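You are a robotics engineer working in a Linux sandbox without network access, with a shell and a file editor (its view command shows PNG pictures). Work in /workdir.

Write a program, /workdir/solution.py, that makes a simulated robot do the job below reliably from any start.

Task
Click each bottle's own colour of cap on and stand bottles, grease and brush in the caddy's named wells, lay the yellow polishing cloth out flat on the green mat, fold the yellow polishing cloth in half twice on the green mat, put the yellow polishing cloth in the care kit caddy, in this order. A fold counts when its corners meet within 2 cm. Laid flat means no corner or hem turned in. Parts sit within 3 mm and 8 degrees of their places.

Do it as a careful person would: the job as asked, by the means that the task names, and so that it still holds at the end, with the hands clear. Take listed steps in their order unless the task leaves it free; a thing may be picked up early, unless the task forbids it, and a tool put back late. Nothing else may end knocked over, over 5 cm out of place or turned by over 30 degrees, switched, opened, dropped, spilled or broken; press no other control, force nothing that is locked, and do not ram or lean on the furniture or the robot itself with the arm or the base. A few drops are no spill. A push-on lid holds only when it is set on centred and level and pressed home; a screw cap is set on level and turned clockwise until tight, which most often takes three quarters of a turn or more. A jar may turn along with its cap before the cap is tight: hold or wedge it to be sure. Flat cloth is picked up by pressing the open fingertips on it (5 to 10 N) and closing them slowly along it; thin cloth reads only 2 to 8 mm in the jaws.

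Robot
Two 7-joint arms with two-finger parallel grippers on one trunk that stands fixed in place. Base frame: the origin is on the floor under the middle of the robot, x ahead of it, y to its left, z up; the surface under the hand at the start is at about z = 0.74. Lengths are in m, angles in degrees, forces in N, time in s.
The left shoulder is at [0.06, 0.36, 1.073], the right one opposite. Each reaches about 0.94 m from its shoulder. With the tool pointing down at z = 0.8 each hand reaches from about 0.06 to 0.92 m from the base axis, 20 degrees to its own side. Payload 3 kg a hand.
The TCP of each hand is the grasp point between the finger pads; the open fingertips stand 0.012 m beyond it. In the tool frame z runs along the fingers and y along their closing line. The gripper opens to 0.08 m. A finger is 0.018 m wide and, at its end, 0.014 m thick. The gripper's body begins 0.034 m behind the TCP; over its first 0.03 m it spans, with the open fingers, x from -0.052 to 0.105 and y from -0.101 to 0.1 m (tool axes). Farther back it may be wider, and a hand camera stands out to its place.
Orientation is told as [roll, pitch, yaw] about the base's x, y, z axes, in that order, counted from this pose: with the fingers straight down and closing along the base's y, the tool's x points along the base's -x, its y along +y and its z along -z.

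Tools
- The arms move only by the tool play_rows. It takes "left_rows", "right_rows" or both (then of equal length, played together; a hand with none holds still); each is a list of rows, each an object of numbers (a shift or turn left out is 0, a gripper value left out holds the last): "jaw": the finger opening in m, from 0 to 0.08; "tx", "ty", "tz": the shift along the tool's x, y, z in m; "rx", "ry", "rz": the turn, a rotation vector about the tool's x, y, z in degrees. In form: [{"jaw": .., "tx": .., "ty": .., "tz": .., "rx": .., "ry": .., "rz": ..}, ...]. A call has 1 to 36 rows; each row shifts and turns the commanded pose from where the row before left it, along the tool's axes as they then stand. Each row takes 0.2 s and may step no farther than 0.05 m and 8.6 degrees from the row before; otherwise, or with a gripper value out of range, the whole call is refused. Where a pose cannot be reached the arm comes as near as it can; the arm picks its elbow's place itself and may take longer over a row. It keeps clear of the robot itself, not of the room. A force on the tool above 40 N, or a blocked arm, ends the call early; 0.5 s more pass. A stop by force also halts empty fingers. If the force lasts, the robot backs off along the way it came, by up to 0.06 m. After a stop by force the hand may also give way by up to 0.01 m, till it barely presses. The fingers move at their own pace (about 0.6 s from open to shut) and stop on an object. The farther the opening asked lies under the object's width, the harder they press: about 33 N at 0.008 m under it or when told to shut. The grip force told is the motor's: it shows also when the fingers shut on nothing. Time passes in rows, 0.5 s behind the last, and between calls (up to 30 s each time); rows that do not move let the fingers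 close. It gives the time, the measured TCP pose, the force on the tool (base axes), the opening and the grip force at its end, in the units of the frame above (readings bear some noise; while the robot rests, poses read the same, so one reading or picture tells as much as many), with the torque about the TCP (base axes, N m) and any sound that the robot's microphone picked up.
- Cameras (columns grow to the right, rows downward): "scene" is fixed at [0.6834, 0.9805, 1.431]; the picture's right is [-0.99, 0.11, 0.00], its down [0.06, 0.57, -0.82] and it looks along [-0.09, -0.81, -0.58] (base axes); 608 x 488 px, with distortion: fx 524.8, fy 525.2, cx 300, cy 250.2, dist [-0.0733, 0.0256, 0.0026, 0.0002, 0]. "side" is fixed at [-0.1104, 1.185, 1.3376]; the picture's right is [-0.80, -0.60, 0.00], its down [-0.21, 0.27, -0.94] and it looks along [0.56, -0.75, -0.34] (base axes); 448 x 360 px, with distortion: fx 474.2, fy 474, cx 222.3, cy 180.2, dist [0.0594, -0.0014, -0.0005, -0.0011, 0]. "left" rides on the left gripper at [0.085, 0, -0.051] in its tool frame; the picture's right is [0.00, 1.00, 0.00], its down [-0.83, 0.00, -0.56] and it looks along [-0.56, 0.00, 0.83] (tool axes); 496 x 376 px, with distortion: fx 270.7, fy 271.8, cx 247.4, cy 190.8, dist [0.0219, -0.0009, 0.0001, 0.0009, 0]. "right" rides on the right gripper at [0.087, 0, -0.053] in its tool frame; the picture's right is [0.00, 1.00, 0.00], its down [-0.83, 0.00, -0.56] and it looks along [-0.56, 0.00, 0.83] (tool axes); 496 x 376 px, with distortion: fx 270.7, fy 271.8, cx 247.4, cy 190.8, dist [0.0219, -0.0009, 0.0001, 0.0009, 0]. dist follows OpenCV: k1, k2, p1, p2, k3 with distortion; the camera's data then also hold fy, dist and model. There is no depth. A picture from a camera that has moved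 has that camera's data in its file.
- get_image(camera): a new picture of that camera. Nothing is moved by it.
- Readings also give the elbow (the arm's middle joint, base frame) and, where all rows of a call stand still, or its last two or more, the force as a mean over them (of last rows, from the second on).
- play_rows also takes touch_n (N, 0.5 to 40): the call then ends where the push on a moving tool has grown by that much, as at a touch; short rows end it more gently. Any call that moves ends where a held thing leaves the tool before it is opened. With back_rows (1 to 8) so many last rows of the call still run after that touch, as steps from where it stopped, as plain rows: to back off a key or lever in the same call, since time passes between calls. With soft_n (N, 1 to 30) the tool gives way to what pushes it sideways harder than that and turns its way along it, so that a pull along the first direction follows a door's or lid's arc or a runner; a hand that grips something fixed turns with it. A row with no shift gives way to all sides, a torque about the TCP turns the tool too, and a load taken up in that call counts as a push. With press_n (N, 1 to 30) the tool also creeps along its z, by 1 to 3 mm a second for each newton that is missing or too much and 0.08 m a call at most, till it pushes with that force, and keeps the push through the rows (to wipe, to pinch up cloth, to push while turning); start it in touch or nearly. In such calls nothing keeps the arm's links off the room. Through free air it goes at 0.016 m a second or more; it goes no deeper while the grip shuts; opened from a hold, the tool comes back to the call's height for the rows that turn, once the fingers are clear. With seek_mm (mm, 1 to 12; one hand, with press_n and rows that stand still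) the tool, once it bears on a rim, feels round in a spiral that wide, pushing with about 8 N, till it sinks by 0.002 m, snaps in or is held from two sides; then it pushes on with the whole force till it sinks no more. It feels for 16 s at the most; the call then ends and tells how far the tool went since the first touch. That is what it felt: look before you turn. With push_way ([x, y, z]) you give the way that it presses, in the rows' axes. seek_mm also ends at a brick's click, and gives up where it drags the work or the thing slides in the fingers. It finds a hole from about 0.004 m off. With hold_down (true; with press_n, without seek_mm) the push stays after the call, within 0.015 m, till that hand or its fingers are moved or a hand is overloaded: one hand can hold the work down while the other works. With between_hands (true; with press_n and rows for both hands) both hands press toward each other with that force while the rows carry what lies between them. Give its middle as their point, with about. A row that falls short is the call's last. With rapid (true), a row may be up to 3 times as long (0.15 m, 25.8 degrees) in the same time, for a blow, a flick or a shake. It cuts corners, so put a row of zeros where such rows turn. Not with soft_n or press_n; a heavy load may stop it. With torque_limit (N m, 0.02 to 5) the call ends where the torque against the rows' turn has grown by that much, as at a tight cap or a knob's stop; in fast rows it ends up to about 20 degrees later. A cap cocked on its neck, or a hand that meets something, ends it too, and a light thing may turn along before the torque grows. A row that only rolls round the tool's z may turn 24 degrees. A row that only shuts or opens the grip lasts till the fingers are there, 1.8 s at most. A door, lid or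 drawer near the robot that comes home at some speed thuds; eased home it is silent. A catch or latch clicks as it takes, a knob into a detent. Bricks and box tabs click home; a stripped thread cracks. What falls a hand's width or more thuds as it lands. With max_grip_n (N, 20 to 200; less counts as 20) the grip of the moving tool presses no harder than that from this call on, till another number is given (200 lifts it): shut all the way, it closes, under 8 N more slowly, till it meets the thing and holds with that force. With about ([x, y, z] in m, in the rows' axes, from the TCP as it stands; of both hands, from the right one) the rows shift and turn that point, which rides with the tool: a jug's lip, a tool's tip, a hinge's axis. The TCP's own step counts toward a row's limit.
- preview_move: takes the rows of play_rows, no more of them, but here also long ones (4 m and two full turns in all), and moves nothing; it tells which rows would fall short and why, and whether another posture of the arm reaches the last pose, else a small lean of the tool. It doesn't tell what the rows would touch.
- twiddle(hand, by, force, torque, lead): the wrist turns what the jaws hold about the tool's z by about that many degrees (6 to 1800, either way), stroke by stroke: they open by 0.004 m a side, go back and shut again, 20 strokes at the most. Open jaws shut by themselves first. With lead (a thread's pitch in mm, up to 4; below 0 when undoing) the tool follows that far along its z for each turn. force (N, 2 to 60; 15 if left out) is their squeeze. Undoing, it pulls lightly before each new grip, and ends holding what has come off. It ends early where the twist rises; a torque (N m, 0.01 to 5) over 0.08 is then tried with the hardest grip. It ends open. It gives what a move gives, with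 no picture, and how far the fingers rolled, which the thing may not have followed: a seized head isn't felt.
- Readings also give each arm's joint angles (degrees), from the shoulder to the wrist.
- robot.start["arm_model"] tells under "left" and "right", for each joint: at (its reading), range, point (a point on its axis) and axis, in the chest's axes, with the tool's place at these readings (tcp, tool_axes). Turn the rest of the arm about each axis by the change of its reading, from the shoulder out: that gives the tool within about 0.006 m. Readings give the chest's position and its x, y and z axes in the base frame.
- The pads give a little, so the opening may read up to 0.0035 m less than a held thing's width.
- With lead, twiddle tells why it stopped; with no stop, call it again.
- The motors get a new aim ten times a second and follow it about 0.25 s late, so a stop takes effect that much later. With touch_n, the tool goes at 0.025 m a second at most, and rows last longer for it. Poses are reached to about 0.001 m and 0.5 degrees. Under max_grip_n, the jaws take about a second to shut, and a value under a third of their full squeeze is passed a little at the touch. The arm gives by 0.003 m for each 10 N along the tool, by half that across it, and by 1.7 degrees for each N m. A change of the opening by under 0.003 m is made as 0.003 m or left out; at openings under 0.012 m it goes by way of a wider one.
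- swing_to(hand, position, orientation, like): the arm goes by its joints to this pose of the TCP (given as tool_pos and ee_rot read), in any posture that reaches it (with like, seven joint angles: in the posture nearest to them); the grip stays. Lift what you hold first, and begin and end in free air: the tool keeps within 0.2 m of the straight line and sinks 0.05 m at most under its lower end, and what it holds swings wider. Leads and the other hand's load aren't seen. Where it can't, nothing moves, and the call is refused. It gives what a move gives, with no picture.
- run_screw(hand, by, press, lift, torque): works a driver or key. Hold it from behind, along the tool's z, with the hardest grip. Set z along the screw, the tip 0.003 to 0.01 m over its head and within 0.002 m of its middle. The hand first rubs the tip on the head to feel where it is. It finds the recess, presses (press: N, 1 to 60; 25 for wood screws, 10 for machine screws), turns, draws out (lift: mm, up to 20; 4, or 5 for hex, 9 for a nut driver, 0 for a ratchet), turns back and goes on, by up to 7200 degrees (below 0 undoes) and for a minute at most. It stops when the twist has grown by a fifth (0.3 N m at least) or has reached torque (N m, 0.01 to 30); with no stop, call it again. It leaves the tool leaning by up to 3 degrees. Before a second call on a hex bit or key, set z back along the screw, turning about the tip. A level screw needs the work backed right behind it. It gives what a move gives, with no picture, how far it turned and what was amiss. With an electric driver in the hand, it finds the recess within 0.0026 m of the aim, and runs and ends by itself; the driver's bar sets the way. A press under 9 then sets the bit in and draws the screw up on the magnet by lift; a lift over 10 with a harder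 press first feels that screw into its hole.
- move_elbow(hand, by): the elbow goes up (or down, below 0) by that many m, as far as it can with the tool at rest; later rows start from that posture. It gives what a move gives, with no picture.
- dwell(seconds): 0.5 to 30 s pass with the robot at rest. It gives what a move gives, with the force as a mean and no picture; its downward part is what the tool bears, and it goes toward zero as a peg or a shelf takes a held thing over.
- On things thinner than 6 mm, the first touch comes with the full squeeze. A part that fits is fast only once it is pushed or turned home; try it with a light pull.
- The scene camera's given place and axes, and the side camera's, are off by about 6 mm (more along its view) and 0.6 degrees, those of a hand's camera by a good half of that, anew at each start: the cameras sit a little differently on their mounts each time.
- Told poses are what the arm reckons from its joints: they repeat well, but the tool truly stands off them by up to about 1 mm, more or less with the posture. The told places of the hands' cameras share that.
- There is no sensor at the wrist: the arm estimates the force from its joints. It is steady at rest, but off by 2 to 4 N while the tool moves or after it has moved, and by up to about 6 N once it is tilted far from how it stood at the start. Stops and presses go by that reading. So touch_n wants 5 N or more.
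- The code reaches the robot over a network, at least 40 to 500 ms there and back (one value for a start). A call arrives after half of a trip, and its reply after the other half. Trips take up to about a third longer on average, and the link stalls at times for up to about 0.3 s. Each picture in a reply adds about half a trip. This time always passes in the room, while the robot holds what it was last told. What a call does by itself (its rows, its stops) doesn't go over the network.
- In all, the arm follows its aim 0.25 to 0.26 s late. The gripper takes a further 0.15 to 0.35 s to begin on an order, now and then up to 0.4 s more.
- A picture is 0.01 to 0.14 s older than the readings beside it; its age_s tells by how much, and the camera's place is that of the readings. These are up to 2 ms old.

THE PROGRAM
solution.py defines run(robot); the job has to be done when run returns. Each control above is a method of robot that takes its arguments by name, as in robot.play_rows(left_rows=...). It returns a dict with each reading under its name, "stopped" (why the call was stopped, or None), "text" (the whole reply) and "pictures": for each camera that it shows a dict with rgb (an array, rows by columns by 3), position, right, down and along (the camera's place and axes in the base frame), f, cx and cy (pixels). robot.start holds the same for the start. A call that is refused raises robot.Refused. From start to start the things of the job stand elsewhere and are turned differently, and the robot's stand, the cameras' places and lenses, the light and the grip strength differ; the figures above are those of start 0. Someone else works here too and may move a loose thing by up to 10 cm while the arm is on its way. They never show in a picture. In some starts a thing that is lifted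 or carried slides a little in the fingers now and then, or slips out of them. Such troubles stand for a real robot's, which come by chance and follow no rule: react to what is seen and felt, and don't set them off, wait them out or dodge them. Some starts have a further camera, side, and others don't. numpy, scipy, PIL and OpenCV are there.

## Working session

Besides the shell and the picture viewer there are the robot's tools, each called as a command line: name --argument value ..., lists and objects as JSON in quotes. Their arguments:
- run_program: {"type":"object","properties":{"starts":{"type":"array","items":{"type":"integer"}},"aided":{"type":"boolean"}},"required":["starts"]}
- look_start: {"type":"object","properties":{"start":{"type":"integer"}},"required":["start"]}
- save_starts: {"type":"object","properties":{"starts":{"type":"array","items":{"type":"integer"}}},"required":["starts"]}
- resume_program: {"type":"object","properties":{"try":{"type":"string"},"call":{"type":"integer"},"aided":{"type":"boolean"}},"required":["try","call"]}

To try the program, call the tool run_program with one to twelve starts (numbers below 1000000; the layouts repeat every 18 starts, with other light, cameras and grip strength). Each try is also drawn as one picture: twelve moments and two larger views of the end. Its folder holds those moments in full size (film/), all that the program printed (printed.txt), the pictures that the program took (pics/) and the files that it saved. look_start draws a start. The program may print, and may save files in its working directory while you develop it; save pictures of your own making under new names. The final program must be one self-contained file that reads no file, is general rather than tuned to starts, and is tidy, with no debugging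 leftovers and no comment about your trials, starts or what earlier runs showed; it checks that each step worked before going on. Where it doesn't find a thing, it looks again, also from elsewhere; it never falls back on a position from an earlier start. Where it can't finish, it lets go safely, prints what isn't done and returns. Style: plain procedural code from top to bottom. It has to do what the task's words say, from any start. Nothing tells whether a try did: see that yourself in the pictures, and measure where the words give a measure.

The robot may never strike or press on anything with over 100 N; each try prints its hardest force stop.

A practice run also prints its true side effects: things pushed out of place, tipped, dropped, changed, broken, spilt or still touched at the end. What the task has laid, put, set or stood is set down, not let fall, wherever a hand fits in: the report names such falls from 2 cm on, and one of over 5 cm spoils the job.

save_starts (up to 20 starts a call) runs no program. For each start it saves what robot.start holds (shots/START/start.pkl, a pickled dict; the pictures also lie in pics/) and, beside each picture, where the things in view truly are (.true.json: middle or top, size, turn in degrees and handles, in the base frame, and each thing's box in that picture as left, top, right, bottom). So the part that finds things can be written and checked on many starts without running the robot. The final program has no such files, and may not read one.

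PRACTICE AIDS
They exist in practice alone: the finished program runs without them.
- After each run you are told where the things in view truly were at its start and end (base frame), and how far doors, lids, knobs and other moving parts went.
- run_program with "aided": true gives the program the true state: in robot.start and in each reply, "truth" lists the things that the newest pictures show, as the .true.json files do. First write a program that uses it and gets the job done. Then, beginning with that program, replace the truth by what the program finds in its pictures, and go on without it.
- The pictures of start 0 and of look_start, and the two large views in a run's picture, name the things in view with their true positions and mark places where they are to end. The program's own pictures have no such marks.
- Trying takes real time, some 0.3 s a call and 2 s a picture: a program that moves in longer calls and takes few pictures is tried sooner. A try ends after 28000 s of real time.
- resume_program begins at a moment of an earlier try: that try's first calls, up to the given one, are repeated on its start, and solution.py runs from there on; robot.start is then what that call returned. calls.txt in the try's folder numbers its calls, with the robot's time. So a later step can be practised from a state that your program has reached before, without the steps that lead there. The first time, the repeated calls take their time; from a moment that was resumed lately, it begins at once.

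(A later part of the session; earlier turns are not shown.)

```bash
cd /workdir; cat src/p2_vision.py
```

```text
# ---------------------------------------------------------------- pictures

def prepared(picture, camera):
    """A picture with its camera's pose as arrays, its colour maps, and the pixels that no finger hides."""
    view = {'camera': camera, 'rgb': balanced(picture['rgb'].astype(np.float32)),
            'told': (np.array(picture['position']), np.array([picture[name] for name in ('right', 'down', 'along')])),
            'lens': np.array([[picture['f'], 0, picture['cx']], [0, picture.get('fy', picture['f']), picture['cy']], [0, 0, 1]]),
            'dist': np.array(picture.get('dist', np.zeros(5)), float)}
    view = mounted(view, mounts.get(camera, np.zeros(6)))
    view.update(colour_maps(view['rgb']), free=np.ones(view['rgb'].shape[:2], np.float32))
    if camera in HANDS:
        pose = measured_pose(camera)
        for box in hand_boxes(width(camera))[len(HAND_BOXES):]:
            view = hiding(view, box_corners(pose, [box]))
    return view


def hiding(view, points, margin=4):
    """The view without the patch that some points span."""
    free, hull = view['free'].copy(), cv2.convexHull(project(view, points).astype(np.int32))
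    cv2.polylines(cv2.fillConvexPoly(free, hull, 0.0), [hull], True, 0.0, 2 * margin)
    return {**view, 'free': free}


def mounted(view, mount):
    """The view with its camera shifted (mm) and turned (degrees) in its own axes."""
    point, axes = view['told']
    turn = Rotation.from_rotvec(mount[3:], degrees=True).as_matrix()
    return {**view, 'at': point + mount[:3] @ axes / 1000, 'axes': turn.T @ axes}


def look(camera):
    return prepared(call('get_image', camera=camera)['pictures'][camera], camera)


def ramp(value, low, high):
    return np.clip((value - low) / (high - low), 0, 1).astype(np.float32)


def balanced(rgb):
    """The picture without the colour cast that its grey things show."""
    pixels = rgb[::4, ::4].reshape(-1, 3)
    top = pixels.max(axis=1)
    grey = (top > 50) & (top < 240) & (pixels.min(axis=1) > 0.68 * top) & (pixels @ [-0.5, 1, -0.5] < 0.07 * top)
    if grey.sum() < 200:
        return rgb
    cast = np.median(pixels[grey] / pixels[grey].mean(axis=1, keepdims=True), axis=0)
    glare = ramp(rgb.min(axis=2, keepdims=True), 225, 250)
    return rgb / (cast + glare * (cast.min() - cast))


def colour_maps(rgb):
    """For each colour of the job, how surely each pixel has it (0 to 1)."""
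    r, g, b = cv2.GaussianBlur(rgb, (0, 0), 0.7).transpose(2, 0, 1)
    top, low = np.maximum(np.maximum(r, g), b) + 10, np.minimum(np.minimum(r, g), b)
    redness = (r - g) / np.maximum(r - b, 1)
    warm = ramp((r - b) / top, 0.25, 0.45)
    greenness = g - (r + b) / 2
    greenish = ramp(greenness / top, 0.07, 0.13) * ramp((g - np.maximum(r, b)) / top, 0.0, 0.06)
    of_mat = greenness[(greenish > 0.9) & (greenness < 0.22 * top)]
    glaring = ramp(greenness / (np.percentile(of_mat, 80) if len(of_mat) > 3000 else 20), 1.25, 1.55)
    return {'blue': ramp((b - np.maximum(r, 0.9 * g)) / np.minimum(top, 150), 0.14, 0.32), 'mat': greenish,
            'green': greenish * np.maximum(ramp(greenness / top, 0.235, 0.3), glaring),
            'yellow': warm * ramp(redness, 0.46, 0.41) * ramp((g - b) / top, 0.22, 0.32),
            'wood': warm * ramp(redness, 0.36, 0.41) * ramp(redness, 0.64, 0.58),
            'orange': warm * ramp(redness, 0.58, 0.64),
            'grey': ramp((top - 10 - low) / top, 0.3, 0.2), 'light': np.log(low + 10),
            'cream': np.log(low + 10) + 1.5 * np.clip(np.log((r + 10) / (b + 10)), -0.1, 0.1)}


def project(view, points):
    local = (np.asarray(points, float) - view['at']) @ view['axes'].T
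    x, y = np.moveaxis(local[..., :2] / np.maximum(local[..., 2:], 1e-3), -1, 0)
    k1, k2, p1, p2, k3 = view['dist']
    r2 = np.minimum(x * x + y * y, 4.0)
    gain = 1 + k1 * r2 + k2 * r2 ** 2 + k3 * r2 ** 3
    bent = np.stack([x * gain + 2 * p1 * x * y + p2 * (r2 + 2 * x * x), y * gain + p1 * (r2 + 2 * y * y) + 2 * p2 * x * y], -1)
    return np.clip(bent * np.diag(view['lens'])[:2] + view['lens'][:2, 2], -2000, 2000)


def on_level(view, pixels, z):
    """Where the rays through some pixels meet the level z."""
    flat = cv2.undistortPoints(np.asarray(pixels, float).reshape(-1, 1, 2), view['lens'], view['dist']).reshape(-1, 2)
    rays = np.column_stack([flat, np.ones(len(flat))]) @ view['axes']
    return view['at'][:2] + rays[:, :2] * (np.reshape(z, (-1, 1)) - view['at'][2]) / np.minimum(rays[:, 2:], -1e-3)


def make_grid(middle, yaw, half_length, half_width, cell):
    """Level points in rows and columns; the columns advance along the yaw."""
    along, across = (np.arange(-round(half / cell), round(half / cell) + 1) * cell for half in (half_length, half_width))
    return middle[:2] + along[None, :, None] * heading(yaw) + across[:, None, None] * heading(yaw + 90)


def grid_points(grid, cells):
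    return grid[0, 0] + np.asarray(cells, float) @ np.array([grid[0, 1] - grid[0, 0], grid[1, 0] - grid[0, 0]])


def grid_cells(grid, points):
    return (points - grid[0, 0]) @ np.linalg.inv(np.array([grid[0, 1] - grid[0, 0], grid[1, 0] - grid[0, 0]]))


def from_above(view, grid, z, *names):
    """The named maps of a view as they would look from straight above, if all lay on the level z."""
    pixels = project(view, np.dstack([grid, np.full(grid.shape[:2], z)])).astype(np.float32)
    return [cv2.remap(view[name], pixels, None, cv2.INTER_LINEAR) for name in names]


def disc(radius):
    return cv2.getStructuringElement(cv2.MORPH_ELLIPSE, (2 * radius + 1, 2 * radius + 1))


def blobs(mask, least=1):
    """The connected patches of a mask, largest first, each as its cells (column, row)."""
    count, labels, stats, _ = cv2.connectedComponentsWithStats(mask.astype(np.uint8))
    order = [k for k in 1 + np.argsort(-stats[1:count, cv2.CC_STAT_AREA]) if stats[k, cv2.CC_STAT_AREA] >= least]
    return [np.argwhere(labels == k)[:, ::-1] for k in order[:40]]


def rectangle(points):
    """Middle, yaw of the long side, length and breadth of the least rectangle round some points."""
    middle, (a, b), yaw = cv2.minAreaRect((points * 1000).astype(np.float32))
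    return np.array(middle) / 1000, yaw if a >= b else yaw + 90, max(a, b) / 1000, min(a, b) / 1000


# ---------------------------------------------------------------- finding the mat, the wall and the caddy

def find_mat(views):
    """The mat's middle and the yaw of its long side, pointing away from the robot; None if it isn't seen."""
    grid = make_grid(np.array([0.65, 0.0]), 0, 0.6, 1.0, 0.004)
    best = None
    for view in views:
        green = cv2.morphologyEx((from_above(view, grid, MAT_TOP, 'mat')[0] > 0.5).astype(np.uint8), cv2.MORPH_OPEN, disc(7))
        for cells in blobs(green, 3000)[:1]:
            middle, yaw, length, breadth = rectangle(grid_points(grid, cells))
            error = abs(length - MAT_SIZE[0]) + abs(breadth - MAT_SIZE[1]) + (0 if view['camera'] in HANDS else 0.015)
            yaw = angle_of(middle) + wrap(yaw - angle_of(middle), 180)
            if error < 0.12 and (best is None or error < best[0]):
                best = error, middle + (MAT_SIZE[0] - length) / 2 * heading(yaw), yaw
    return best and best[1:]


def find_wall(views):
    """The v of the bench's back edge: the first long step in brightness behind the mat."""
    grid = make_grid(bench_point(-0.1, -0.55), world['mat_yaw'], 0.4, 0.2, 0.004)
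    edges = []
    for view in views:
        light, free, grey = from_above(view, grid, TABLE, 'light', 'free', 'grey')
        clear = cv2.erode((free * grey > 0.5).astype(np.uint8), disc(3)) > 0
        steps = np.where(clear, cv2.Sobel(cv2.GaussianBlur(light, (0, 0), 1.5), -1, 0, 1) / 8, np.nan)
        profile = np.array([abs(np.nanmedian(row)) if np.isfinite(row).sum() > 30 else 0.0 for row in steps])
        strong = np.flatnonzero(profile > max(0.012, 0.5 * profile.max()))
        if len(strong):
            edges.append(bench_coords(grid[strong[-1], 0])[1] - 0.005)
    return float(np.median(edges)) if edges else None


def find_words(view, middle, reach):
    """White words on a dark ground near a point: for each its pixel, its place and its length."""
    grid = make_grid(middle, 0, reach, reach, 0.0006)
    light, free, grey = from_above(view, grid, CADDY_TOP, 'light', 'free', 'grey')
    ground = cv2.morphologyEx(cv2.GaussianBlur(light, (0, 0), 1.0), cv2.MORPH_OPEN, disc(12))
    shine = np.clip(np.exp(light - ground) - 1.2, 0, None) * (grey > 0.3)
    letters = (shine > np.maximum(0.3, 0.3 * cv2.dilate(shine, disc(8)))).astype(np.uint8)
    inside = cv2.erode((free > 0.5).astype(np.uint8), disc(4))
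    words = []
    for cells in blobs(cv2.morphologyEx(letters, cv2.MORPH_CLOSE, disc(4)), 300):
        place, yaw, length, breadth = rectangle(grid_points(grid, cells))
        if 0.018 < length < 0.07 and 0.005 < breadth < 0.018 and inside[cells[:, 1], cells[:, 0]].all():
            place = grid_points(grid, cells.mean(axis=0))
            words.append({'pixel': project(view, at_height(place, CADDY_TOP)), 'yaw': yaw, 'length': length, 'breadth': breadth})
    return words


def caddy_points(caddy, local):
    """Points of the caddy (u along its row of wells, v toward its tray) in the base frame."""
    return caddy[:2] + np.asarray(local)[..., :2] @ np.array([heading(caddy[2]), heading(caddy[2] + 90)])


def find_caddy(view, near, reach=0.25):
    """The caddy's x, y and yaw from its labels, with the pairs (label, pixel) behind them; or None."""
    words = find_words(view, near, reach)
    pairs = [(k, word, on_level(view, word['pixel'], label[2])[0]) for word in words for k, label in enumerate(LABELS)
             if abs(word['length'] - label[3]) < 0.003 and abs(word['breadth'] - label[4]) < 0.003]
    best = None
    for (k1, word1, at1), (k2, word2, at2) in itertools.combinations(pairs, 2):
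        if k1 == k2 or abs(distance(at1, at2) - distance(LABELS[k1], LABELS[k2])) > 0.004:
            continue
        yaw = angle_of(at2 - at1) - angle_of(LABELS[k2] - LABELS[k1])
        caddy = np.array([*(at1 - caddy_points([0, 0, yaw], LABELS[k1])), yaw])
        agree = [(k, word, at) for k, word, at in pairs
                 if distance(at, caddy_points(caddy, LABELS[k])) < 0.005 and abs(wrap(word['yaw'] - yaw, 180)) < 12]
        score = len(agree) - 50 * sum(abs(word['length'] - LABELS[k, 3]) for k, word, _ in agree)
        if 'caddy' in world:
            score += (abs(wrap(yaw - world['caddy'][2])) < 40) * (0.9 if distance(caddy, world['caddy']) < 0.015 else 0.3)
        if score > 2.4 and (best is None or score > best[0]):
            best = score, caddy, agree
    if best is None:
        return None
    _, caddy, agree = best
    labels, places = LABELS[[k for k, _, _ in agree]], np.array([at for _, _, at in agree])
    caddy = least_squares(lambda guess: 1000 * (caddy_points(guess, labels) - places).ravel(), caddy, loss='soft_l1').x
    return caddy, [(k, word['pixel']) for k, word, _ in agree]


def fit_mount(sightings, caddy):
    """How a hand's camera sits on its mount, from several views of the labels; also the mean miss in mm."""
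    def misses(unknown):
        found = [1000 * (on_level(mounted(view, unknown[:6]), [pixel for _, pixel in seen], LABELS[[k for k, _ in seen], 2])
                         - caddy_points(unknown[6:] * [0.001, 0.001, 1], LABELS[[k for k, _ in seen]])).ravel()
                 for view, seen in sightings]
        return np.concatenate(found + [0.3 * unknown[:6] / [3, 3, 3, 0.35, 0.35, 0.35]])
    fit = least_squares(misses, np.concatenate([np.zeros(6), caddy * [1000, 1000, 1]]), loss='soft_l1', f_scale=0.4)
    return fit.x[:6], np.abs(fit.fun[:-6]).mean()


# ---------------------------------------------------------------- finding the parts

def outline(name, section, yaw):
    """Points round a stretch of a part, given as pairs of height and radius, about the middle of its foot."""
    if name == 'brush':
        flat = np.array([[a, b] for a in np.linspace(-0.03, 0.03, 7) for b in (-0.01, 0.01)]) @ np.array([heading(yaw), heading(yaw + 90)])
        return np.array([[*point, z] for z, _ in section for point in flat])
    return np.array([[*(radius * heading(angle)), z] for z, radius in section for angle in range(0, 360, 15)])


def stencil(view, grid, level, name, foot, yaw):
    """Weights that add up to 1 where the part's colour should show and to -1 on a band round the part."""
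    canvas = np.zeros(grid.shape[:2], np.uint8)
    for coloured, section in sections(name):
        rays = foot + outline(name, section, yaw) - view['at']
        cells = grid_cells(grid, view['at'][:2] + rays[:, :2] * (level - view['at'][2]) / rays[:, 2:])
        cv2.fillConvexPoly(canvas, cv2.convexHull(np.round(cells * 16).astype(np.int32)), 2 if coloured else 1, shift=4)
    band = (cv2.dilate(canvas, disc(round(0.004 / distance(grid[0, 0], grid[0, 1])))) > 0) & (canvas == 0)
    return ((canvas == 2) / max((canvas == 2).sum(), 1) - band / max(band.sum(), 1)).astype(np.float32)


def sections(name):
    """A part's stretches from the foot up, each with whether it bears the part's colour."""
    part = PARTS[name]
    if world['capped'].get(name):
        return part['sections'] + [(True, [(part['seat'], CAP_RADIUS), (part['seat'] + CAP_HEIGHT, CAP_RADIUS)])]
    return part['sections']


def skin(name, foot, yaw):
    """Points all over a part."""
    profile = np.array([level for _, section in sections(name) for level in section])
    heights = np.linspace(0, profile[-1, 0], 12)
    return foot + outline(name, np.column_stack([heights, np.interp(heights, *profile[np.argsort(profile[:, 0])].T)]), yaw)


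def part_height(name):
    return sections(name)[-1][1][-1][0]


def fit_lid(view, foot, reach, cell):
    """Seeks the grease tub's pale round lid by its edge. Gives how well it fits (0 to 1), the foot and a yaw."""
    radius, level = grip_width('grease') / 2, foot[2] + part_height('grease')
    grid = make_grid(foot, 0, reach + radius + 0.004, reach + radius + 0.004, cell)
    cream, free, grey = from_above(view, grid, level, 'cream', 'free', 'grey')
    blur = max(0.8 * cell, (view['at'][2] - level) / view['lens'][0, 0])
    slopes = np.array(np.gradient(cv2.GaussianBlur(cream, (0, 0), blur / cell), cell))[::-1]
    slopes *= cv2.erode(free, disc(1 + round(2 * blur / cell))) / np.hypot(np.linalg.norm(slopes, axis=0), 0.02 / blur)
    offsets = make_grid(np.zeros(2), 0, radius + 0.004, radius + 0.004, cell).transpose(2, 0, 1)
    spans = np.linalg.norm(offsets, axis=0) + 1e-9
    ring, inside = np.exp(-0.5 * ((spans - radius) / blur) ** 2), spans < radius - 0.002
    scores = sum(cv2.matchTemplate(slope.astype(np.float32), (-offset / spans * ring / ring.sum()).astype(np.float32), cv2.TM_CCORR)
                 for slope, offset in zip(slopes, offsets))
    scores *= ramp(cv2.matchTemplate(grey, (inside / inside.sum()).astype(np.float32), cv2.TM_CCORR), 0.4, 0.7)
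    near_best = np.clip(scores - scores.max() + 0.03, 0, None)
    row, column = (np.average(index, weights=near_best) - size // 2 for index, size in zip(np.indices(scores.shape), scores.shape))
    return float(scores.max()), foot + [column * cell, row * cell, 0], 0.0


def fit_part(view, name, foot, yaw=0.0, reach=0.008, cell=0.0005):
    """Slides a part's stencil over a view. Gives how well it fits at best (0 to 1), the foot and the yaw."""
    if name == 'grease':
        return fit_lid(view, foot, reach, cell)
    level = foot[2] + 0.8 * part_height(name)
    slant = distance(foot, view['at']) / max(view['at'][2] - foot[2] - part_height(name), 0.03)
    half = 0.045 + part_height(name) * min(slant, 1.5)
    yaws = yaw + np.arange(-6.0, 6.1, 1.0) if name == 'brush' else [0.0]
    for _ in range(2):
        grid = make_grid(foot, 0, half + reach, half + reach, cell)
        colour, free = from_above(view, grid, level, PARTS[name]['colour'], 'free')
        margin = round(reach / cell)
        inner = grid[margin:-margin, margin:-margin]
        scores = np.array([cv2.matchTemplate(colour * free, stencil(view, inner, level, name, foot, turn), cv2.TM_CCORR)
                           for turn in yaws])
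        near_best = np.clip(scores - scores.max() + 0.01, 0, None)
        turn, row, column = (np.average(index, weights=near_best) for index in np.indices(scores.shape))
        foot, yaw = foot + [(column - margin) * cell, (row - margin) * cell, 0], float(np.interp(turn, range(len(yaws)), yaws))
        reach, yaws = 4 * cell, yaw + np.arange(-2.0, 2.1, 0.5) if name == 'brush' else [0.0]
    return float(scores.max()), foot, yaw


def view_middle(view):
    """The point of the bench in the middle of what a hand's camera sees past the fingers."""
    return on_level(view, [[view['lens'][0, 2], 0.35 * len(view['free'])]], TABLE)[0]


def find_part(view, name):
    """The best fit of a part in a view; None if it isn't there."""
    if name == 'grease':
        guesses = [fit_lid(view, at_height(view_middle(view), TABLE), 0.33, 0.002)[1:]]
    else:
        mask = cv2.morphologyEx((view[PARTS[name]['colour']] * view['free'] > 0.5).astype(np.uint8), cv2.MORPH_OPEN, disc(1))
        level = TABLE + 0.8 * PARTS[name].get('seat', part_height(name))
        boxes = [rectangle(on_level(view, pixels, level)) for pixels in blobs(mask, 25)]
        guesses = [(middle, yaw) for middle, yaw, length, _ in boxes if length < 0.13]
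    fits = [fit_part(view, name, at_height(middle, floor_at(middle)), yaw, 0.02, 0.001) for middle, yaw in guesses if on_bench(middle)]
    fits = [fit_part(view, name, at_height(foot, floor_at(foot)), yaw, 0.003) for score, foot, yaw in fits if score > 0.4]
    best = max(fits, key=lambda fit: fit[0], default=None)
    if best and name == 'grease':
        expected = name in world['parts'] and distance(best[1], world['parts'][name][0]) < 0.015
        return best if best[0] > (0.72 if expected else 0.82) else None
    return best if best and best[0] > 0.55 else None


def on_bench(point, beyond=0.05):
    u, v = bench_coords(point)
    return -0.7 < u < 0.25 and world['wall'] < v < MAT_SIZE[1] / 2 + beyond


def caddy_coords(points):
    caddy = world['caddy']
    return (np.asarray(points)[..., :2] - caddy[:2]) @ np.array([heading(caddy[2]), heading(caddy[2] + 90)]).T


def floor_at(point):
    """The height of what a part would stand on at a point."""
    if 'caddy' in world and (np.abs(caddy_coords(point)) < CADDY_SIZE / 2).all():
        return CADDY_FLOOR
    return MAT_TOP if (np.abs(bench_coords(point)) < MAT_SIZE / 2).all() else TABLE


# ---------------------------------------------------------------- finding the cloth

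def find_cloth(view, level=CLOTH_LEVEL):
    """The cloth's outline (anticlockwise, a point every 2 mm), its area, middle and corners; None if it isn't seen."""
    grid = make_grid(view_middle(view), 0, 0.4, 0.4, 0.001)
    yellow, free = from_above(view, grid, level, 'yellow', 'free')
    mask = cv2.morphologyEx((yellow * free > 0.5).astype(np.uint8), cv2.MORPH_CLOSE, disc(1))
    contours = cv2.findContours(cv2.morphologyEx(mask, cv2.MORPH_OPEN, disc(1)), cv2.RETR_EXTERNAL, cv2.CHAIN_APPROX_NONE)[0]
    contour = max(contours, key=cv2.contourArea, default=None)
    if contour is None or cv2.contourArea(contour) < 2000:
        return None
    cells = contour[::1 if cv2.contourArea(contour, True) > 0 else -1, 0].astype(float)
    cells = np.mean([np.roll(cells, k, axis=0) for k in (-1, 0, 1)], axis=0)
    way = np.cumsum(np.linalg.norm(cells - np.roll(cells, 1, axis=0), axis=1))
    cells = np.column_stack([np.interp(np.arange(0, way[-1], 2), way, axis, period=way[-1]) for axis in cells.T])
    clear = cv2.erode((free > 0.5).astype(np.uint8), disc(4), borderValue=0)[tuple(np.round(cells).astype(int).T[::-1])] > 0
    moments, points = cv2.moments(contour), grid_points(grid, cells)
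    return {'outline': points, 'whole': clear.all(), 'area': moments['m00'] * 1e-6, 'corners': find_corners(points, clear),
            'middle': grid_points(grid, [moments['m10'] / moments['m00'], moments['m01'] / moments['m00']])}


def fit_line(points):
    """A point of the line through some points, its direction from the first to the last, and their scatter round it."""
    _, spread, axes = np.linalg.svd(points - points.mean(axis=0))
    return points.mean(axis=0), axes[0] * np.sign(axes[0] @ (points[-1] - points[0])), spread[1] / np.sqrt(len(points))


def find_corners(outline, clear):
    """The tips of an outline, each with how much it looks like a corner of the cloth itself: square, sharp and straight."""
    ahead, behind = ((np.roll(outline, k, axis=0) - outline).T for k in (-8, 8))
    angles = (angle_of(behind) - angle_of(ahead)) % 360
    corners = []
    for k in np.flatnonzero((angles < 145) & (angles <= np.min([np.roll(angles, k) for k in range(-7, 8)], axis=0))):
        if clear[np.arange(k - 8, k + 9) % len(clear)].all():
            (a, first, bent_a), (b, second, bent_b) = (fit_line(outline[(k + way * np.arange(2, 14)) % len(outline)]) for way in (1, -1))
            angle = (angle_of(second) - angle_of(first)) % 360
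            meet = a + first * np.linalg.lstsq(np.column_stack([first, -second]), b - a, rcond=None)[0][0]
            blunt = np.linalg.norm(outline - meet, axis=1).min()
            flaws = ((angle - 90) / 22) ** 2 + (max(blunt - 0.0012, 0) / 0.002) ** 2 + ((bent_a + bent_b) / 0.0015) ** 2
            corners.append({'kind': 'corner', 'at': meet if blunt < 0.004 else outline[k], 'inward': heading(angle_of(first) + angle / 2),
                            'quality': float(np.exp(-flaws / 2)), 'index': k})
    return corners


def hem_flaws(cloth, a, b):
    """How little the outline, going anticlockwise from one tip to another, looks like one whole hem; under 5 it does."""
    line, outline = angle_of(b['at'] - a['at']), np.roll(cloth['outline'], -a['index'], axis=0)
    bend = np.abs((outline[:(b['index'] - a['index']) % len(outline)] - a['at']) @ heading(line + 90)).max()
    skews = wrap(np.array([angle_of(a['inward']) - 45, angle_of(b['inward']) - 135]) - line)
    return ((distance(a['at'], b['at']) - SIDE) / 0.012) ** 2 + (bend / 0.016) ** 2 + ((skews / 16) ** 2).sum() + 2 - a['quality'] - b['quality']


def tip_of(outline, near, outward, reach, pull=0.0):
    """The point of an outline, within a reach of some place, that lies farthest in a direction; None if there is none.

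    With some pull, the point of a straight stretch is the one abreast of the place.
    """
    points = outline[np.linalg.norm(outline - near, axis=1) < reach]
    return points[(points @ outward - pull * np.abs((points - near) @ [-outward[1], outward[0]])).argmax()] if len(points) else None


def spot_again(view, spot, eye):
    """Where a spot on the cloth's edge lies that was first seen from an eye. It may stand up, so it is sought along that first ray."""
    cloth, foot, options = find_cloth(view), at_height(spot['at'], CLOTH_LEVEL), []
    for rise in np.arange(0.0, 0.04, 0.002) if cloth else ():
        place = on_level(view, project(view, foot + rise * (eye - foot) / (eye - foot)[2]), CLOTH_LEVEL)[0]
        tip = tip_of(cloth['outline'], place, -spot['inward'], 0.015, 0.4)
        if tip is not None:
            options.append((distance(tip, place) + 0.15 * rise, on_level(view, project(view, at_height(tip, CLOTH_LEVEL)), CLOTH_LEVEL + rise)[0]))
    if not options:
        raise Trouble('the cloth is not where it was seen')
    return cheapest(options)[1]


def box_tips(cloth):
    """The four corners, anticlockwise, of a cloth that is roughly a rectangle; the first two share a short side."""
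    middle, yaw, _, _ = rectangle(cloth['outline'])
    return [{'kind': 'corner', 'at': tip_of(cloth['outline'], middle, heading(angle), 1.0), 'inward': -heading(angle)}
            for angle in yaw + np.arange(-45, 270, 90)]


def square_corners(cloth):
    """Where the four hems of a cloth that lies nearly flat would meet, anticlockwise, each with how far the outline falls short of it."""
    points, (middle, yaw, _, _) = cloth['outline'], rectangle(cloth['outline'])
    offsets, angles = points - middle, yaw + np.arange(0, 360, 90)
    hems = [fit_line(points[(offsets @ heading(angle) > 0.08) & (np.abs(offsets @ heading(angle + 90)) < 0.11)]) for angle in angles]
    meets = [a + first * np.linalg.lstsq(np.column_stack([first, -second]), b - a, rcond=None)[0][0]
             for (a, first, _), (b, second, _) in zip(hems, hems[1:] + hems[:1])]
    return [{'at': meet, 'inward': unit(middle - meet), 'short': np.linalg.norm(points - meet, axis=1).min()} for meet in meets]
```

```bash
cd /workdir; sed -n 1,280p src/p4_cloth.py
```

```text
# ---------------------------------------------------------------- pinching the cloth

def strong_hand():
    """The hand that reaches more of the mat."""
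    return min(HANDS, key=lambda hand: distance(world['mat'], shoulder(hand)))


def see_cloth(span=0.4):
    """Looks at the whole cloth with a free hand's camera, from farther and from elsewhere if need be."""
    hands = [hand for hand in HANDS if hand not in world['pinched']]
    for count, place in enumerate([None] * 3 + [place for lookout in CLOTH_LOOKOUTS for place in (lookout, None)]):
        try:
            view = look_at(bench_point(*place) if place else at_height(world['cloth'], TABLE), span + 0.04 * (count % 3), hands)
        except Trouble as trouble:
            print(f'Could not look for the cloth from one place: {trouble}.')
            continue
        note_heaps(view)
        for hand in world['pinched']:
            view = hiding(view, box_corners(aims[hand], hand_boxes(0.0)))
        cloth = find_cloth(view)
        if cloth and cloth['area'] > 0.006:
            world['cloth'], world['eye'] = cloth['middle'], view['at']
            if cloth['whole'] or world['pinched']:
                return cloth
    raise Trouble('the cloth is not to be seen')


def brushing(places, height):
    """How deep the ends of a hand's body would dip into the T-shirt at some places, with the TCP at a height over the bench."""
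    heights = cv2.dilate(world['heaps']['orange'], disc(2))
    cells = np.clip(np.round(grid_cells(world['heap_grid'], places)).astype(int), 0, np.array(heights.shape[::-1]) - 1)
    return np.maximum(heights[cells[..., 1], cells[..., 0]] - height - 0.03, 0)


def misses_at(spot):
    return sum(distance(spot['at'], place) < 0.03 for place in world['missed'])


def pinch_for(spot):
    """How a spot is pinched: with the fingers wider apart and farther on the cloth after each miss there."""
    how, misses = PINCHES[spot['kind']], misses_at(spot)
    return {**how, 'jaw': min(how['jaw'] + 0.01 * misses, 0.08), 'inset': how['inset'] + 0.005 * misses,
            'least': how['least'] if misses < 2 else EMPTY}


def pinch_options(hand, spot, closing, slack):
    """The costs and poses of a hand that pinches a spot on the cloth's edge, closing along a way or within some slack of it."""
    if distance(spot['at'], shoulder(hand)) > 0.9 or misses_at(spot) > (1 if spot['kind'] == 'corner' else 2):
        return []
    points, inward, how, options = clutter('yellow', 'orange'), angle_of(spot['inward']), pinch_for(spot), []
    for turn in range(-slack, slack + 1, 15):
        askew = wrap(closing + turn - inward, 180)
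        way, bias = heading(inward + askew), np.clip(askew, -45, 45) * (spot['kind'] == 'corner')
        point = spot['at'] + how['inset'] * heading(inward - 0.5 * bias) + how['depth'] * way
        cost = abs(turn) / 20 + max(abs(askew) - 50, 0) / 10 + 40 * brushing(point + np.outer([-0.1, 0.1], way), TIP).max()
        if all(on_firm_ground(place) for place in point + np.outer([-0.5, 0, 0.5], how['jaw'] * way)):
            tilts = [tilt for tilt in range(-30, 31, 6) if abs(tilt) >= how['tilt']]
            options += [(cost + more, pose) for more, pose in poses_at(
                hand, at_height(point, floor_at(point) + TIP), closing + turn + np.array([-90, 90]), how['jaw'], points, tilts, lean=how['roll'] * way)]
    return options


def on_firm_ground(place):
    """Whether a fingertip at a place has the bench or the tray's floor under it, and can't catch the caddy's walls."""
    local = caddy_coords(place)
    return on_bench(place, 0.006) and ((np.abs(local) > CADDY_SIZE / 2 + 0.016).any() or (np.abs(local - TRAY) < TRAY_HALF - 0.016).all())


def pair_options(left, right, slack):
    """The costs and poses of both hands pinching a spot each, their pads in one line and their cameras best outside."""
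    line, options = unit(right['at'] - left['at']), []
    for hand, spot, inward in zip(HANDS, (left, right), (line, -line)):
        own = [(cost + 1.5 * (heading(pose[3]) @ inward < 0), pose) for cost, pose in pinch_options(hand, spot, angle_of(line) + 90, slack)]
        options.append(sorted(own, key=lambda option: option[0])[:12 if slack else None])
    pairs = [(a[0] + b[0] + crowding(poses), poses) for a, b in itertools.product(*options) for poses in [{'left': a[1], 'right': b[1]}]]
    return sorted((pair for pair in pairs if np.isfinite(pair[0])), key=lambda pair: pair[0])[:30]


def crowding(poses):
    gap = arms_gap(poses)
    return 200 * max(0.033 - gap, 0) if gap > CROWD else np.inf


def closing_rows(pose, spot):
    """Rows that shut the fingers. In a sweep the inner one stays put and pins all layers."""
    how = pinch_for(spot)
    if not how['sweep']:
        return [{'jaw': 0.0}, {}]
    side = np.sign(tool_axes(pose)[:2, 1] @ spot['inward'])
    openings = np.append(np.linspace(how['jaw'], 0.013, int((how['jaw'] - 0.013) / 0.006) + 1), 0.0)
    return [{'jaw': float(after), 'ty': float(side * min(before - after, 0.008) / 2)} for before, after in zip(openings, openings[1:])] + [{}] * 4


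def pinch(poses, spots):
    """Brings one or both hands over their spots, looks again where those lie, presses on them and shuts the fingers."""
    starts, hows = {}, {hand: pinch_for(spot) for hand, spot in spots.items()}
    for hand in sorted(poses, key=lambda hand: hand == strong_hand()):
        pose, spot = poses[hand], spots[hand]
        above = shifted(pose, dz=0.1)
        aside = shifted(above, *0.07 * unit((pose - aims[OTHER[hand]])[:2]))
        travel(hand, aside if world['pinched'] and can_reach(hand, aside) else above, jaw=hows[hand]['jaw'])
        world['pinched'].add(hand)
        move(hand, above)
        shift = spot_again(look(hand), spot, world['eye']) - spot['at']
        pose = shifted(pose, *(shift if spot['kind'] == 'corner' else shift @ spot['inward'] * spot['inward']))
        starts[hand] = shifted(pose, *-0.012 * tool_axes(pose)[:, 2])
    move_hands({hand: [shifted(pose, dz=0.03)] for hand, pose in starts.items()}, step=0.015)
    move_hands({hand: [pose] for hand, pose in starts.items()}, step=0.005, touch_n=12)
    rows = {hand: [{}] * 7 + closing_rows(poses[hand], spots[hand]) for hand in poses}
    rows = {hand + '_rows': own + [{}] * (max(map(len, rows.values())) - len(own)) for hand, own in rows.items()}
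    stopped = call('play_rows', **rows, press_n=max(how['press'] for how in hows.values()), max_grip_n=20)['stopped']
    aims.update({hand: measured_pose(hand) for hand in poses})
    if not stopped and all(width(hand) >= hows[hand]['least'] for hand in poses):
        if max(map(width, poses)) > JAMMED:
            set_jaws(poses, 0.0, max_grip_n=200)
        move_hands({hand: [shifted(aims[hand], dz=0.03)] for hand in poses}, step=0.015, rest=1)
    missed = [spots[hand]['at'] for hand in poses if stopped or width(hand) < hows[hand]['least']]
    world['missed'] += missed
    if missed:
        raise Trouble(stopped or 'the fingers did not get hold of the cloth')


def check_pinches(hands=HANDS, least=EMPTY):
    if any(width(hand) < least for hand in hands):
        raise Trouble('the fingers do not hold the cloth')


def skimming(pose, z, jaw=0.0):
    """The same pose at the height where its lowest fingertip is at z."""
    return shifted(pose, dz=z - box_corners(pose, hand_boxes(jaw)[len(HAND_BOXES):])[:, 2].min())


def farthest(hand, forward):
    """The pose that a hand comes to if it goes as much of a level way forward as it can."""
    poses = [lifted(hand, shifted(aims[hand], *share * np.array(forward)), 0.0) for share in (1.0, 0.8, 0.6, 0.4, 0.2)]
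    return next((pose for pose in poses if can_reach(hand, pose) and room_gap(pose) > 0.002), aims[hand])


def release(*hands, forward=(0.0, 0.0)):
    """Opens the fingers and draws the hands back, after going some way forward: the rear finger then smooths the pinched edge out."""
    make_way(hands[0], [lifted(hands[0], aims[hands[0]], TRAVEL_Z)])
    swept = {hand: farthest(hand, forward) for hand in hands}
    move_hands({hand: [farthest(hand, 0.008 * unit(np.array(forward)))] for hand in hands}, jaw=0.018, rest=2)
    clear = {hand: shifted(pose, *-0.05 * tool_axes(pose)[:, 2]) for hand, pose in swept.items()}
    move_hands({hand: [swept[hand], clear[hand], lifted(hand, clear[hand], TRAVEL_Z)] for hand in hands}, step=0.012)
    world['pinched'] -= set(hands)


def put_cloth_down(turning):
    """After a mishap: lays what still hangs from the hands on the bench and lets go of it."""
    holders = [hand for hand in world['pinched'] if EMPTY <= width(hand) < 0.012]
    if any(aims[hand][2] > MAT_TOP + 0.07 or not on_bench(aims[hand], 0.012) for hand in holders):
        keeper = 'right' if 'right' in holders else 'left'
        if OTHER[keeper] in world['pinched']:
            release(OTHER[keeper])
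        drag_by_one(keeper, turning)
    elif holders:
        move_hands({hand: [make_pose(at_height(aims[hand], min(aims[hand][2], floor_at(aims[hand][:2]) + 0.025)), aims[hand][3], aims[hand][4:])]
                    for hand in holders}, step=0.015)
    if world['pinched']:
        release(*world['pinched'])


# ---------------------------------------------------------------- laying the cloth

def note_laid(middle, leading=(), by=None):
    """Keeps where the cloth now lies, where the hands let go of it, and by what they held it."""
    world.update({'cloth': middle, 'leading': list(leading), 'laid by': by, 'missed': []})


def kite_plan(hand, turning):
    """The poses in which a hand drags the cloth up over the bench's edge, in the right hand's reach and as far as it can."""
    points, options = clutter('yellow', 'orange'), []
    for short in (0.0, 0.06, 0.12):
        places = KITE_PATH - np.outer(KITE_PATH[:, 0] > 0, [short, 0.0])
        lanes = [max(u for u in np.arange(-0.4, -0.159, 0.005) if distance(bench_point(u, -along), shoulder('right')) < reach)
                 for (along, _), reach in zip(places, (0.77, 0.81, 0.83, 0.83, 0.79))]
        for yaw in yaw_choices(hand, bench_point(-0.2, 0.0), world['mat_yaw'], 15):
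            path = [reaching(hand, bench_point(u, -along, MAT_TOP + up), yaw) for u, (along, up) in zip(lanes, places)]
            cost = abs(wrap(yaw - world['mat_yaw'] - 15, 180)) / 20 + abs(yaw - bearing(hand, path[-1])) / 100 if turning else abs(yaw - aims[hand][3])
            options.append((cost + strain(hand, list(np.linspace(path[-2], path[-1], 8)) + path, points), path))
        if cheapest(options):
            return cheapest(options)[1]
    raise Trouble('the hand has no way to lay the cloth')


def drag_by_one(hand, turning=True):
    """Hangs the cloth from one hand in front of the bench and drags it up over the edge. It trails out as a kite."""
    path = [reaching(hand, at_height(aims[hand], MAT_TOP + KITE_PATH[0, 1] + 0.04), aims[hand][3]), *kite_plan(hand, turning)]
    make_way(hand, path)
    move(hand, *path[:2], step=0.03, rest=1)
    check_pinches([hand])
    move(hand, *path[2:4], step=0.025)
    move(hand, *path[4:], step=0.018)
    note_laid((path[-1][:2] + path[-2][:2]) / 2, [path[-1][:2]], 'corner')
    check_pinches([hand])


def station(sweep, along, up, roll=0.0):
    """The poses of both hands at one place of a sweep, their fingers pointing back by some roll.

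    A sweep has a base point and a way to go, the line from the left hand to the right one and their span,
    and for each hand a grip: its yaw off that line, and how far its fingers lean toward the other hand.
    """
    way, line = heading(sweep['way']), heading(sweep['line'])
    return {hand: reaching(hand, at_height(sweep['base'] + along * way + side * sweep['span'] / 2 * line, MAT_TOP + up),
                           sweep['line'] + sweep[hand][0], -side * sweep[hand][1] * line - roll * way) for hand, side in zip(HANDS, (-1, 1))}


def sweep_of(poses):
    """The sweep on which two hands stand."""
    line = wrap(angle_of(poses['right'] - poses['left']) + 90) - 90
    return {'base': (poses['left'] + poses['right'])[:2] / 2, 'way': 0.0, 'line': line, 'span': distance(poses['left'], poses['right']),
            **{hand: np.array([poses[hand][3] - line, -side * poses[hand][4:] @ heading(line)]) for hand, side in zip(HANDS, (-1, 1))}}


def strain(hand, poses, points):
    """What it costs a hand to pass through some poses of a sweep."""
    free = all(can_reach(hand, pose) and room_gap(pose, 0.03, points) > 0.002 and wrist_clears(hand, pose, points) for pose in poses)
    return max(np.linalg.norm(pose[4:]) for pose in poses) / 20 if free else np.inf


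def edge_sketches(span, skew, run):
    """Sweeps that drag the cloth up over the bench's front edge, the right hand leading by some skew; each with a cost."""
    end, line = bench_point(0.012 - MAT_SIZE[0] / 2, -run)[:2], wrap(world['mat_yaw'] + skew - 90) - 90
    for slant in (0, 8, 16):
        way = world['mat_yaw'] - 90 + slant
        yield slant / 8, {'base': end - span / 2 * heading(line) - run * heading(way), 'way': way, 'line': line, 'span': span}


def open_sketches(span, places, ground):
    """For each line and way, the cost and the sweep whose base suits the arms best, with a stretch of its way lying on the mat."""
    bases = make_grid(bench_point(-0.08, 0.0), world['mat_yaw'], 0.15, 0.15, 0.006).reshape(-1, 2)
    natural = angle_of(sum(heading(bearing(hand, bench_point(-0.1, 0.0))) for hand in HANDS)) - 90
    for line, side in itertools.product(natural + wrap(world['mat_yaw'] + np.arange(0, 360, 10) - natural), (90, -90)):
        way, across = heading(line + side), heading(line)
        patch = bases[:, None] + [along * way + aside * (span / 2 + 0.01) * across for along in ground for aside in (-1, 1)]
        costs = 300 * np.maximum(np.abs(bench_coords(patch)) + 0.006 - MAT_SIZE / 2, 0).max(axis=(1, 2))
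        for hand, aside in zip(HANDS, (-1, 1)):
            spots = bases[:, None] + np.outer(places[:, 0], way) + aside * span / 2 * across
            far = np.linalg.norm(spots - shoulder(hand)[:2], axis=2).max(axis=1)
            costs += far + 25 * np.maximum(far - 0.79, 0) + 1000 * np.maximum(far - 0.885, 0)
            costs += 40 * np.maximum(*(brushing(spots + end * way, places[:, 1]).max(axis=1) for end in (-0.1, 0.1)))
        if abs(line - natural) < 80:
            yield costs.min(), {'base': bases[costs.argmin()], 'way': line + side, 'line': line, 'span': span}


def plan_sweep(sketches, places):
    """The best of some sketched sweeps, with the grips in which the arms pass its places (along, up); None if they can't."""
    points, now, plans = clutter('yellow', 'orange'), sweep_of(aims) if world['pinched'] else None, []
    for cost, sketch in sorted(sketches, key=lambda sketch: sketch[0])[:14]:
        grips = []
        for hand in HANDS:
            options = []
            for grip in itertools.product(range(-360, 541, 180), (0, 6, 12, 18, 24)):
                poses = [station({**sketch, 'left': grip, 'right': grip}, *place)[hand] for place in places] \
                    if -230 < (sketch['line'] + grip[0] - bearing(hand, sketch['base'])) * (1 if hand == 'left' else -1) < 135 else []
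                if poses and np.isfinite(strain(hand, poses, points)):
                    change = np.abs(grip - now[hand]) @ [1 / 20, 1 / 60] if now else grip[1] / 20
                    options.append((change + strain(hand, poses, points), np.array(grip, float), poses))
            grips.append(options)
        for left, right in itertools.product(*grips):
            crowded = max(crowding({'left': a, 'right': b}) for a, b in zip(left[2], right[2])) / (3 if now else 1)
            turn = abs(sketch['line'] - now['line']) / 60 if now else 0
            plans.append((cost + left[0] + right[0] + crowded + turn, {**sketch, 'left': left[1], 'right': right[1]}))
    return cheapest(plans) and cheapest(plans)[1]


def follow(stations, **options):
    move_hands({hand: [poses[hand] for poses in stations] for hand in HANDS}, **options)
    check_pinches()


def lay_by_two(shape, skew=0.0):
    """Hangs the cloth from both hands and drags it out on the mat, over the bench's edge if the arms can do that. Gives the way."""
    now, (path, open_path) = sweep_of(aims), TWO_HAND_PATHS[shape]
    sweep = plan_sweep(edge_sketches(now['span'], skew, path[-1, 0]), path)
    if sweep is None:
```

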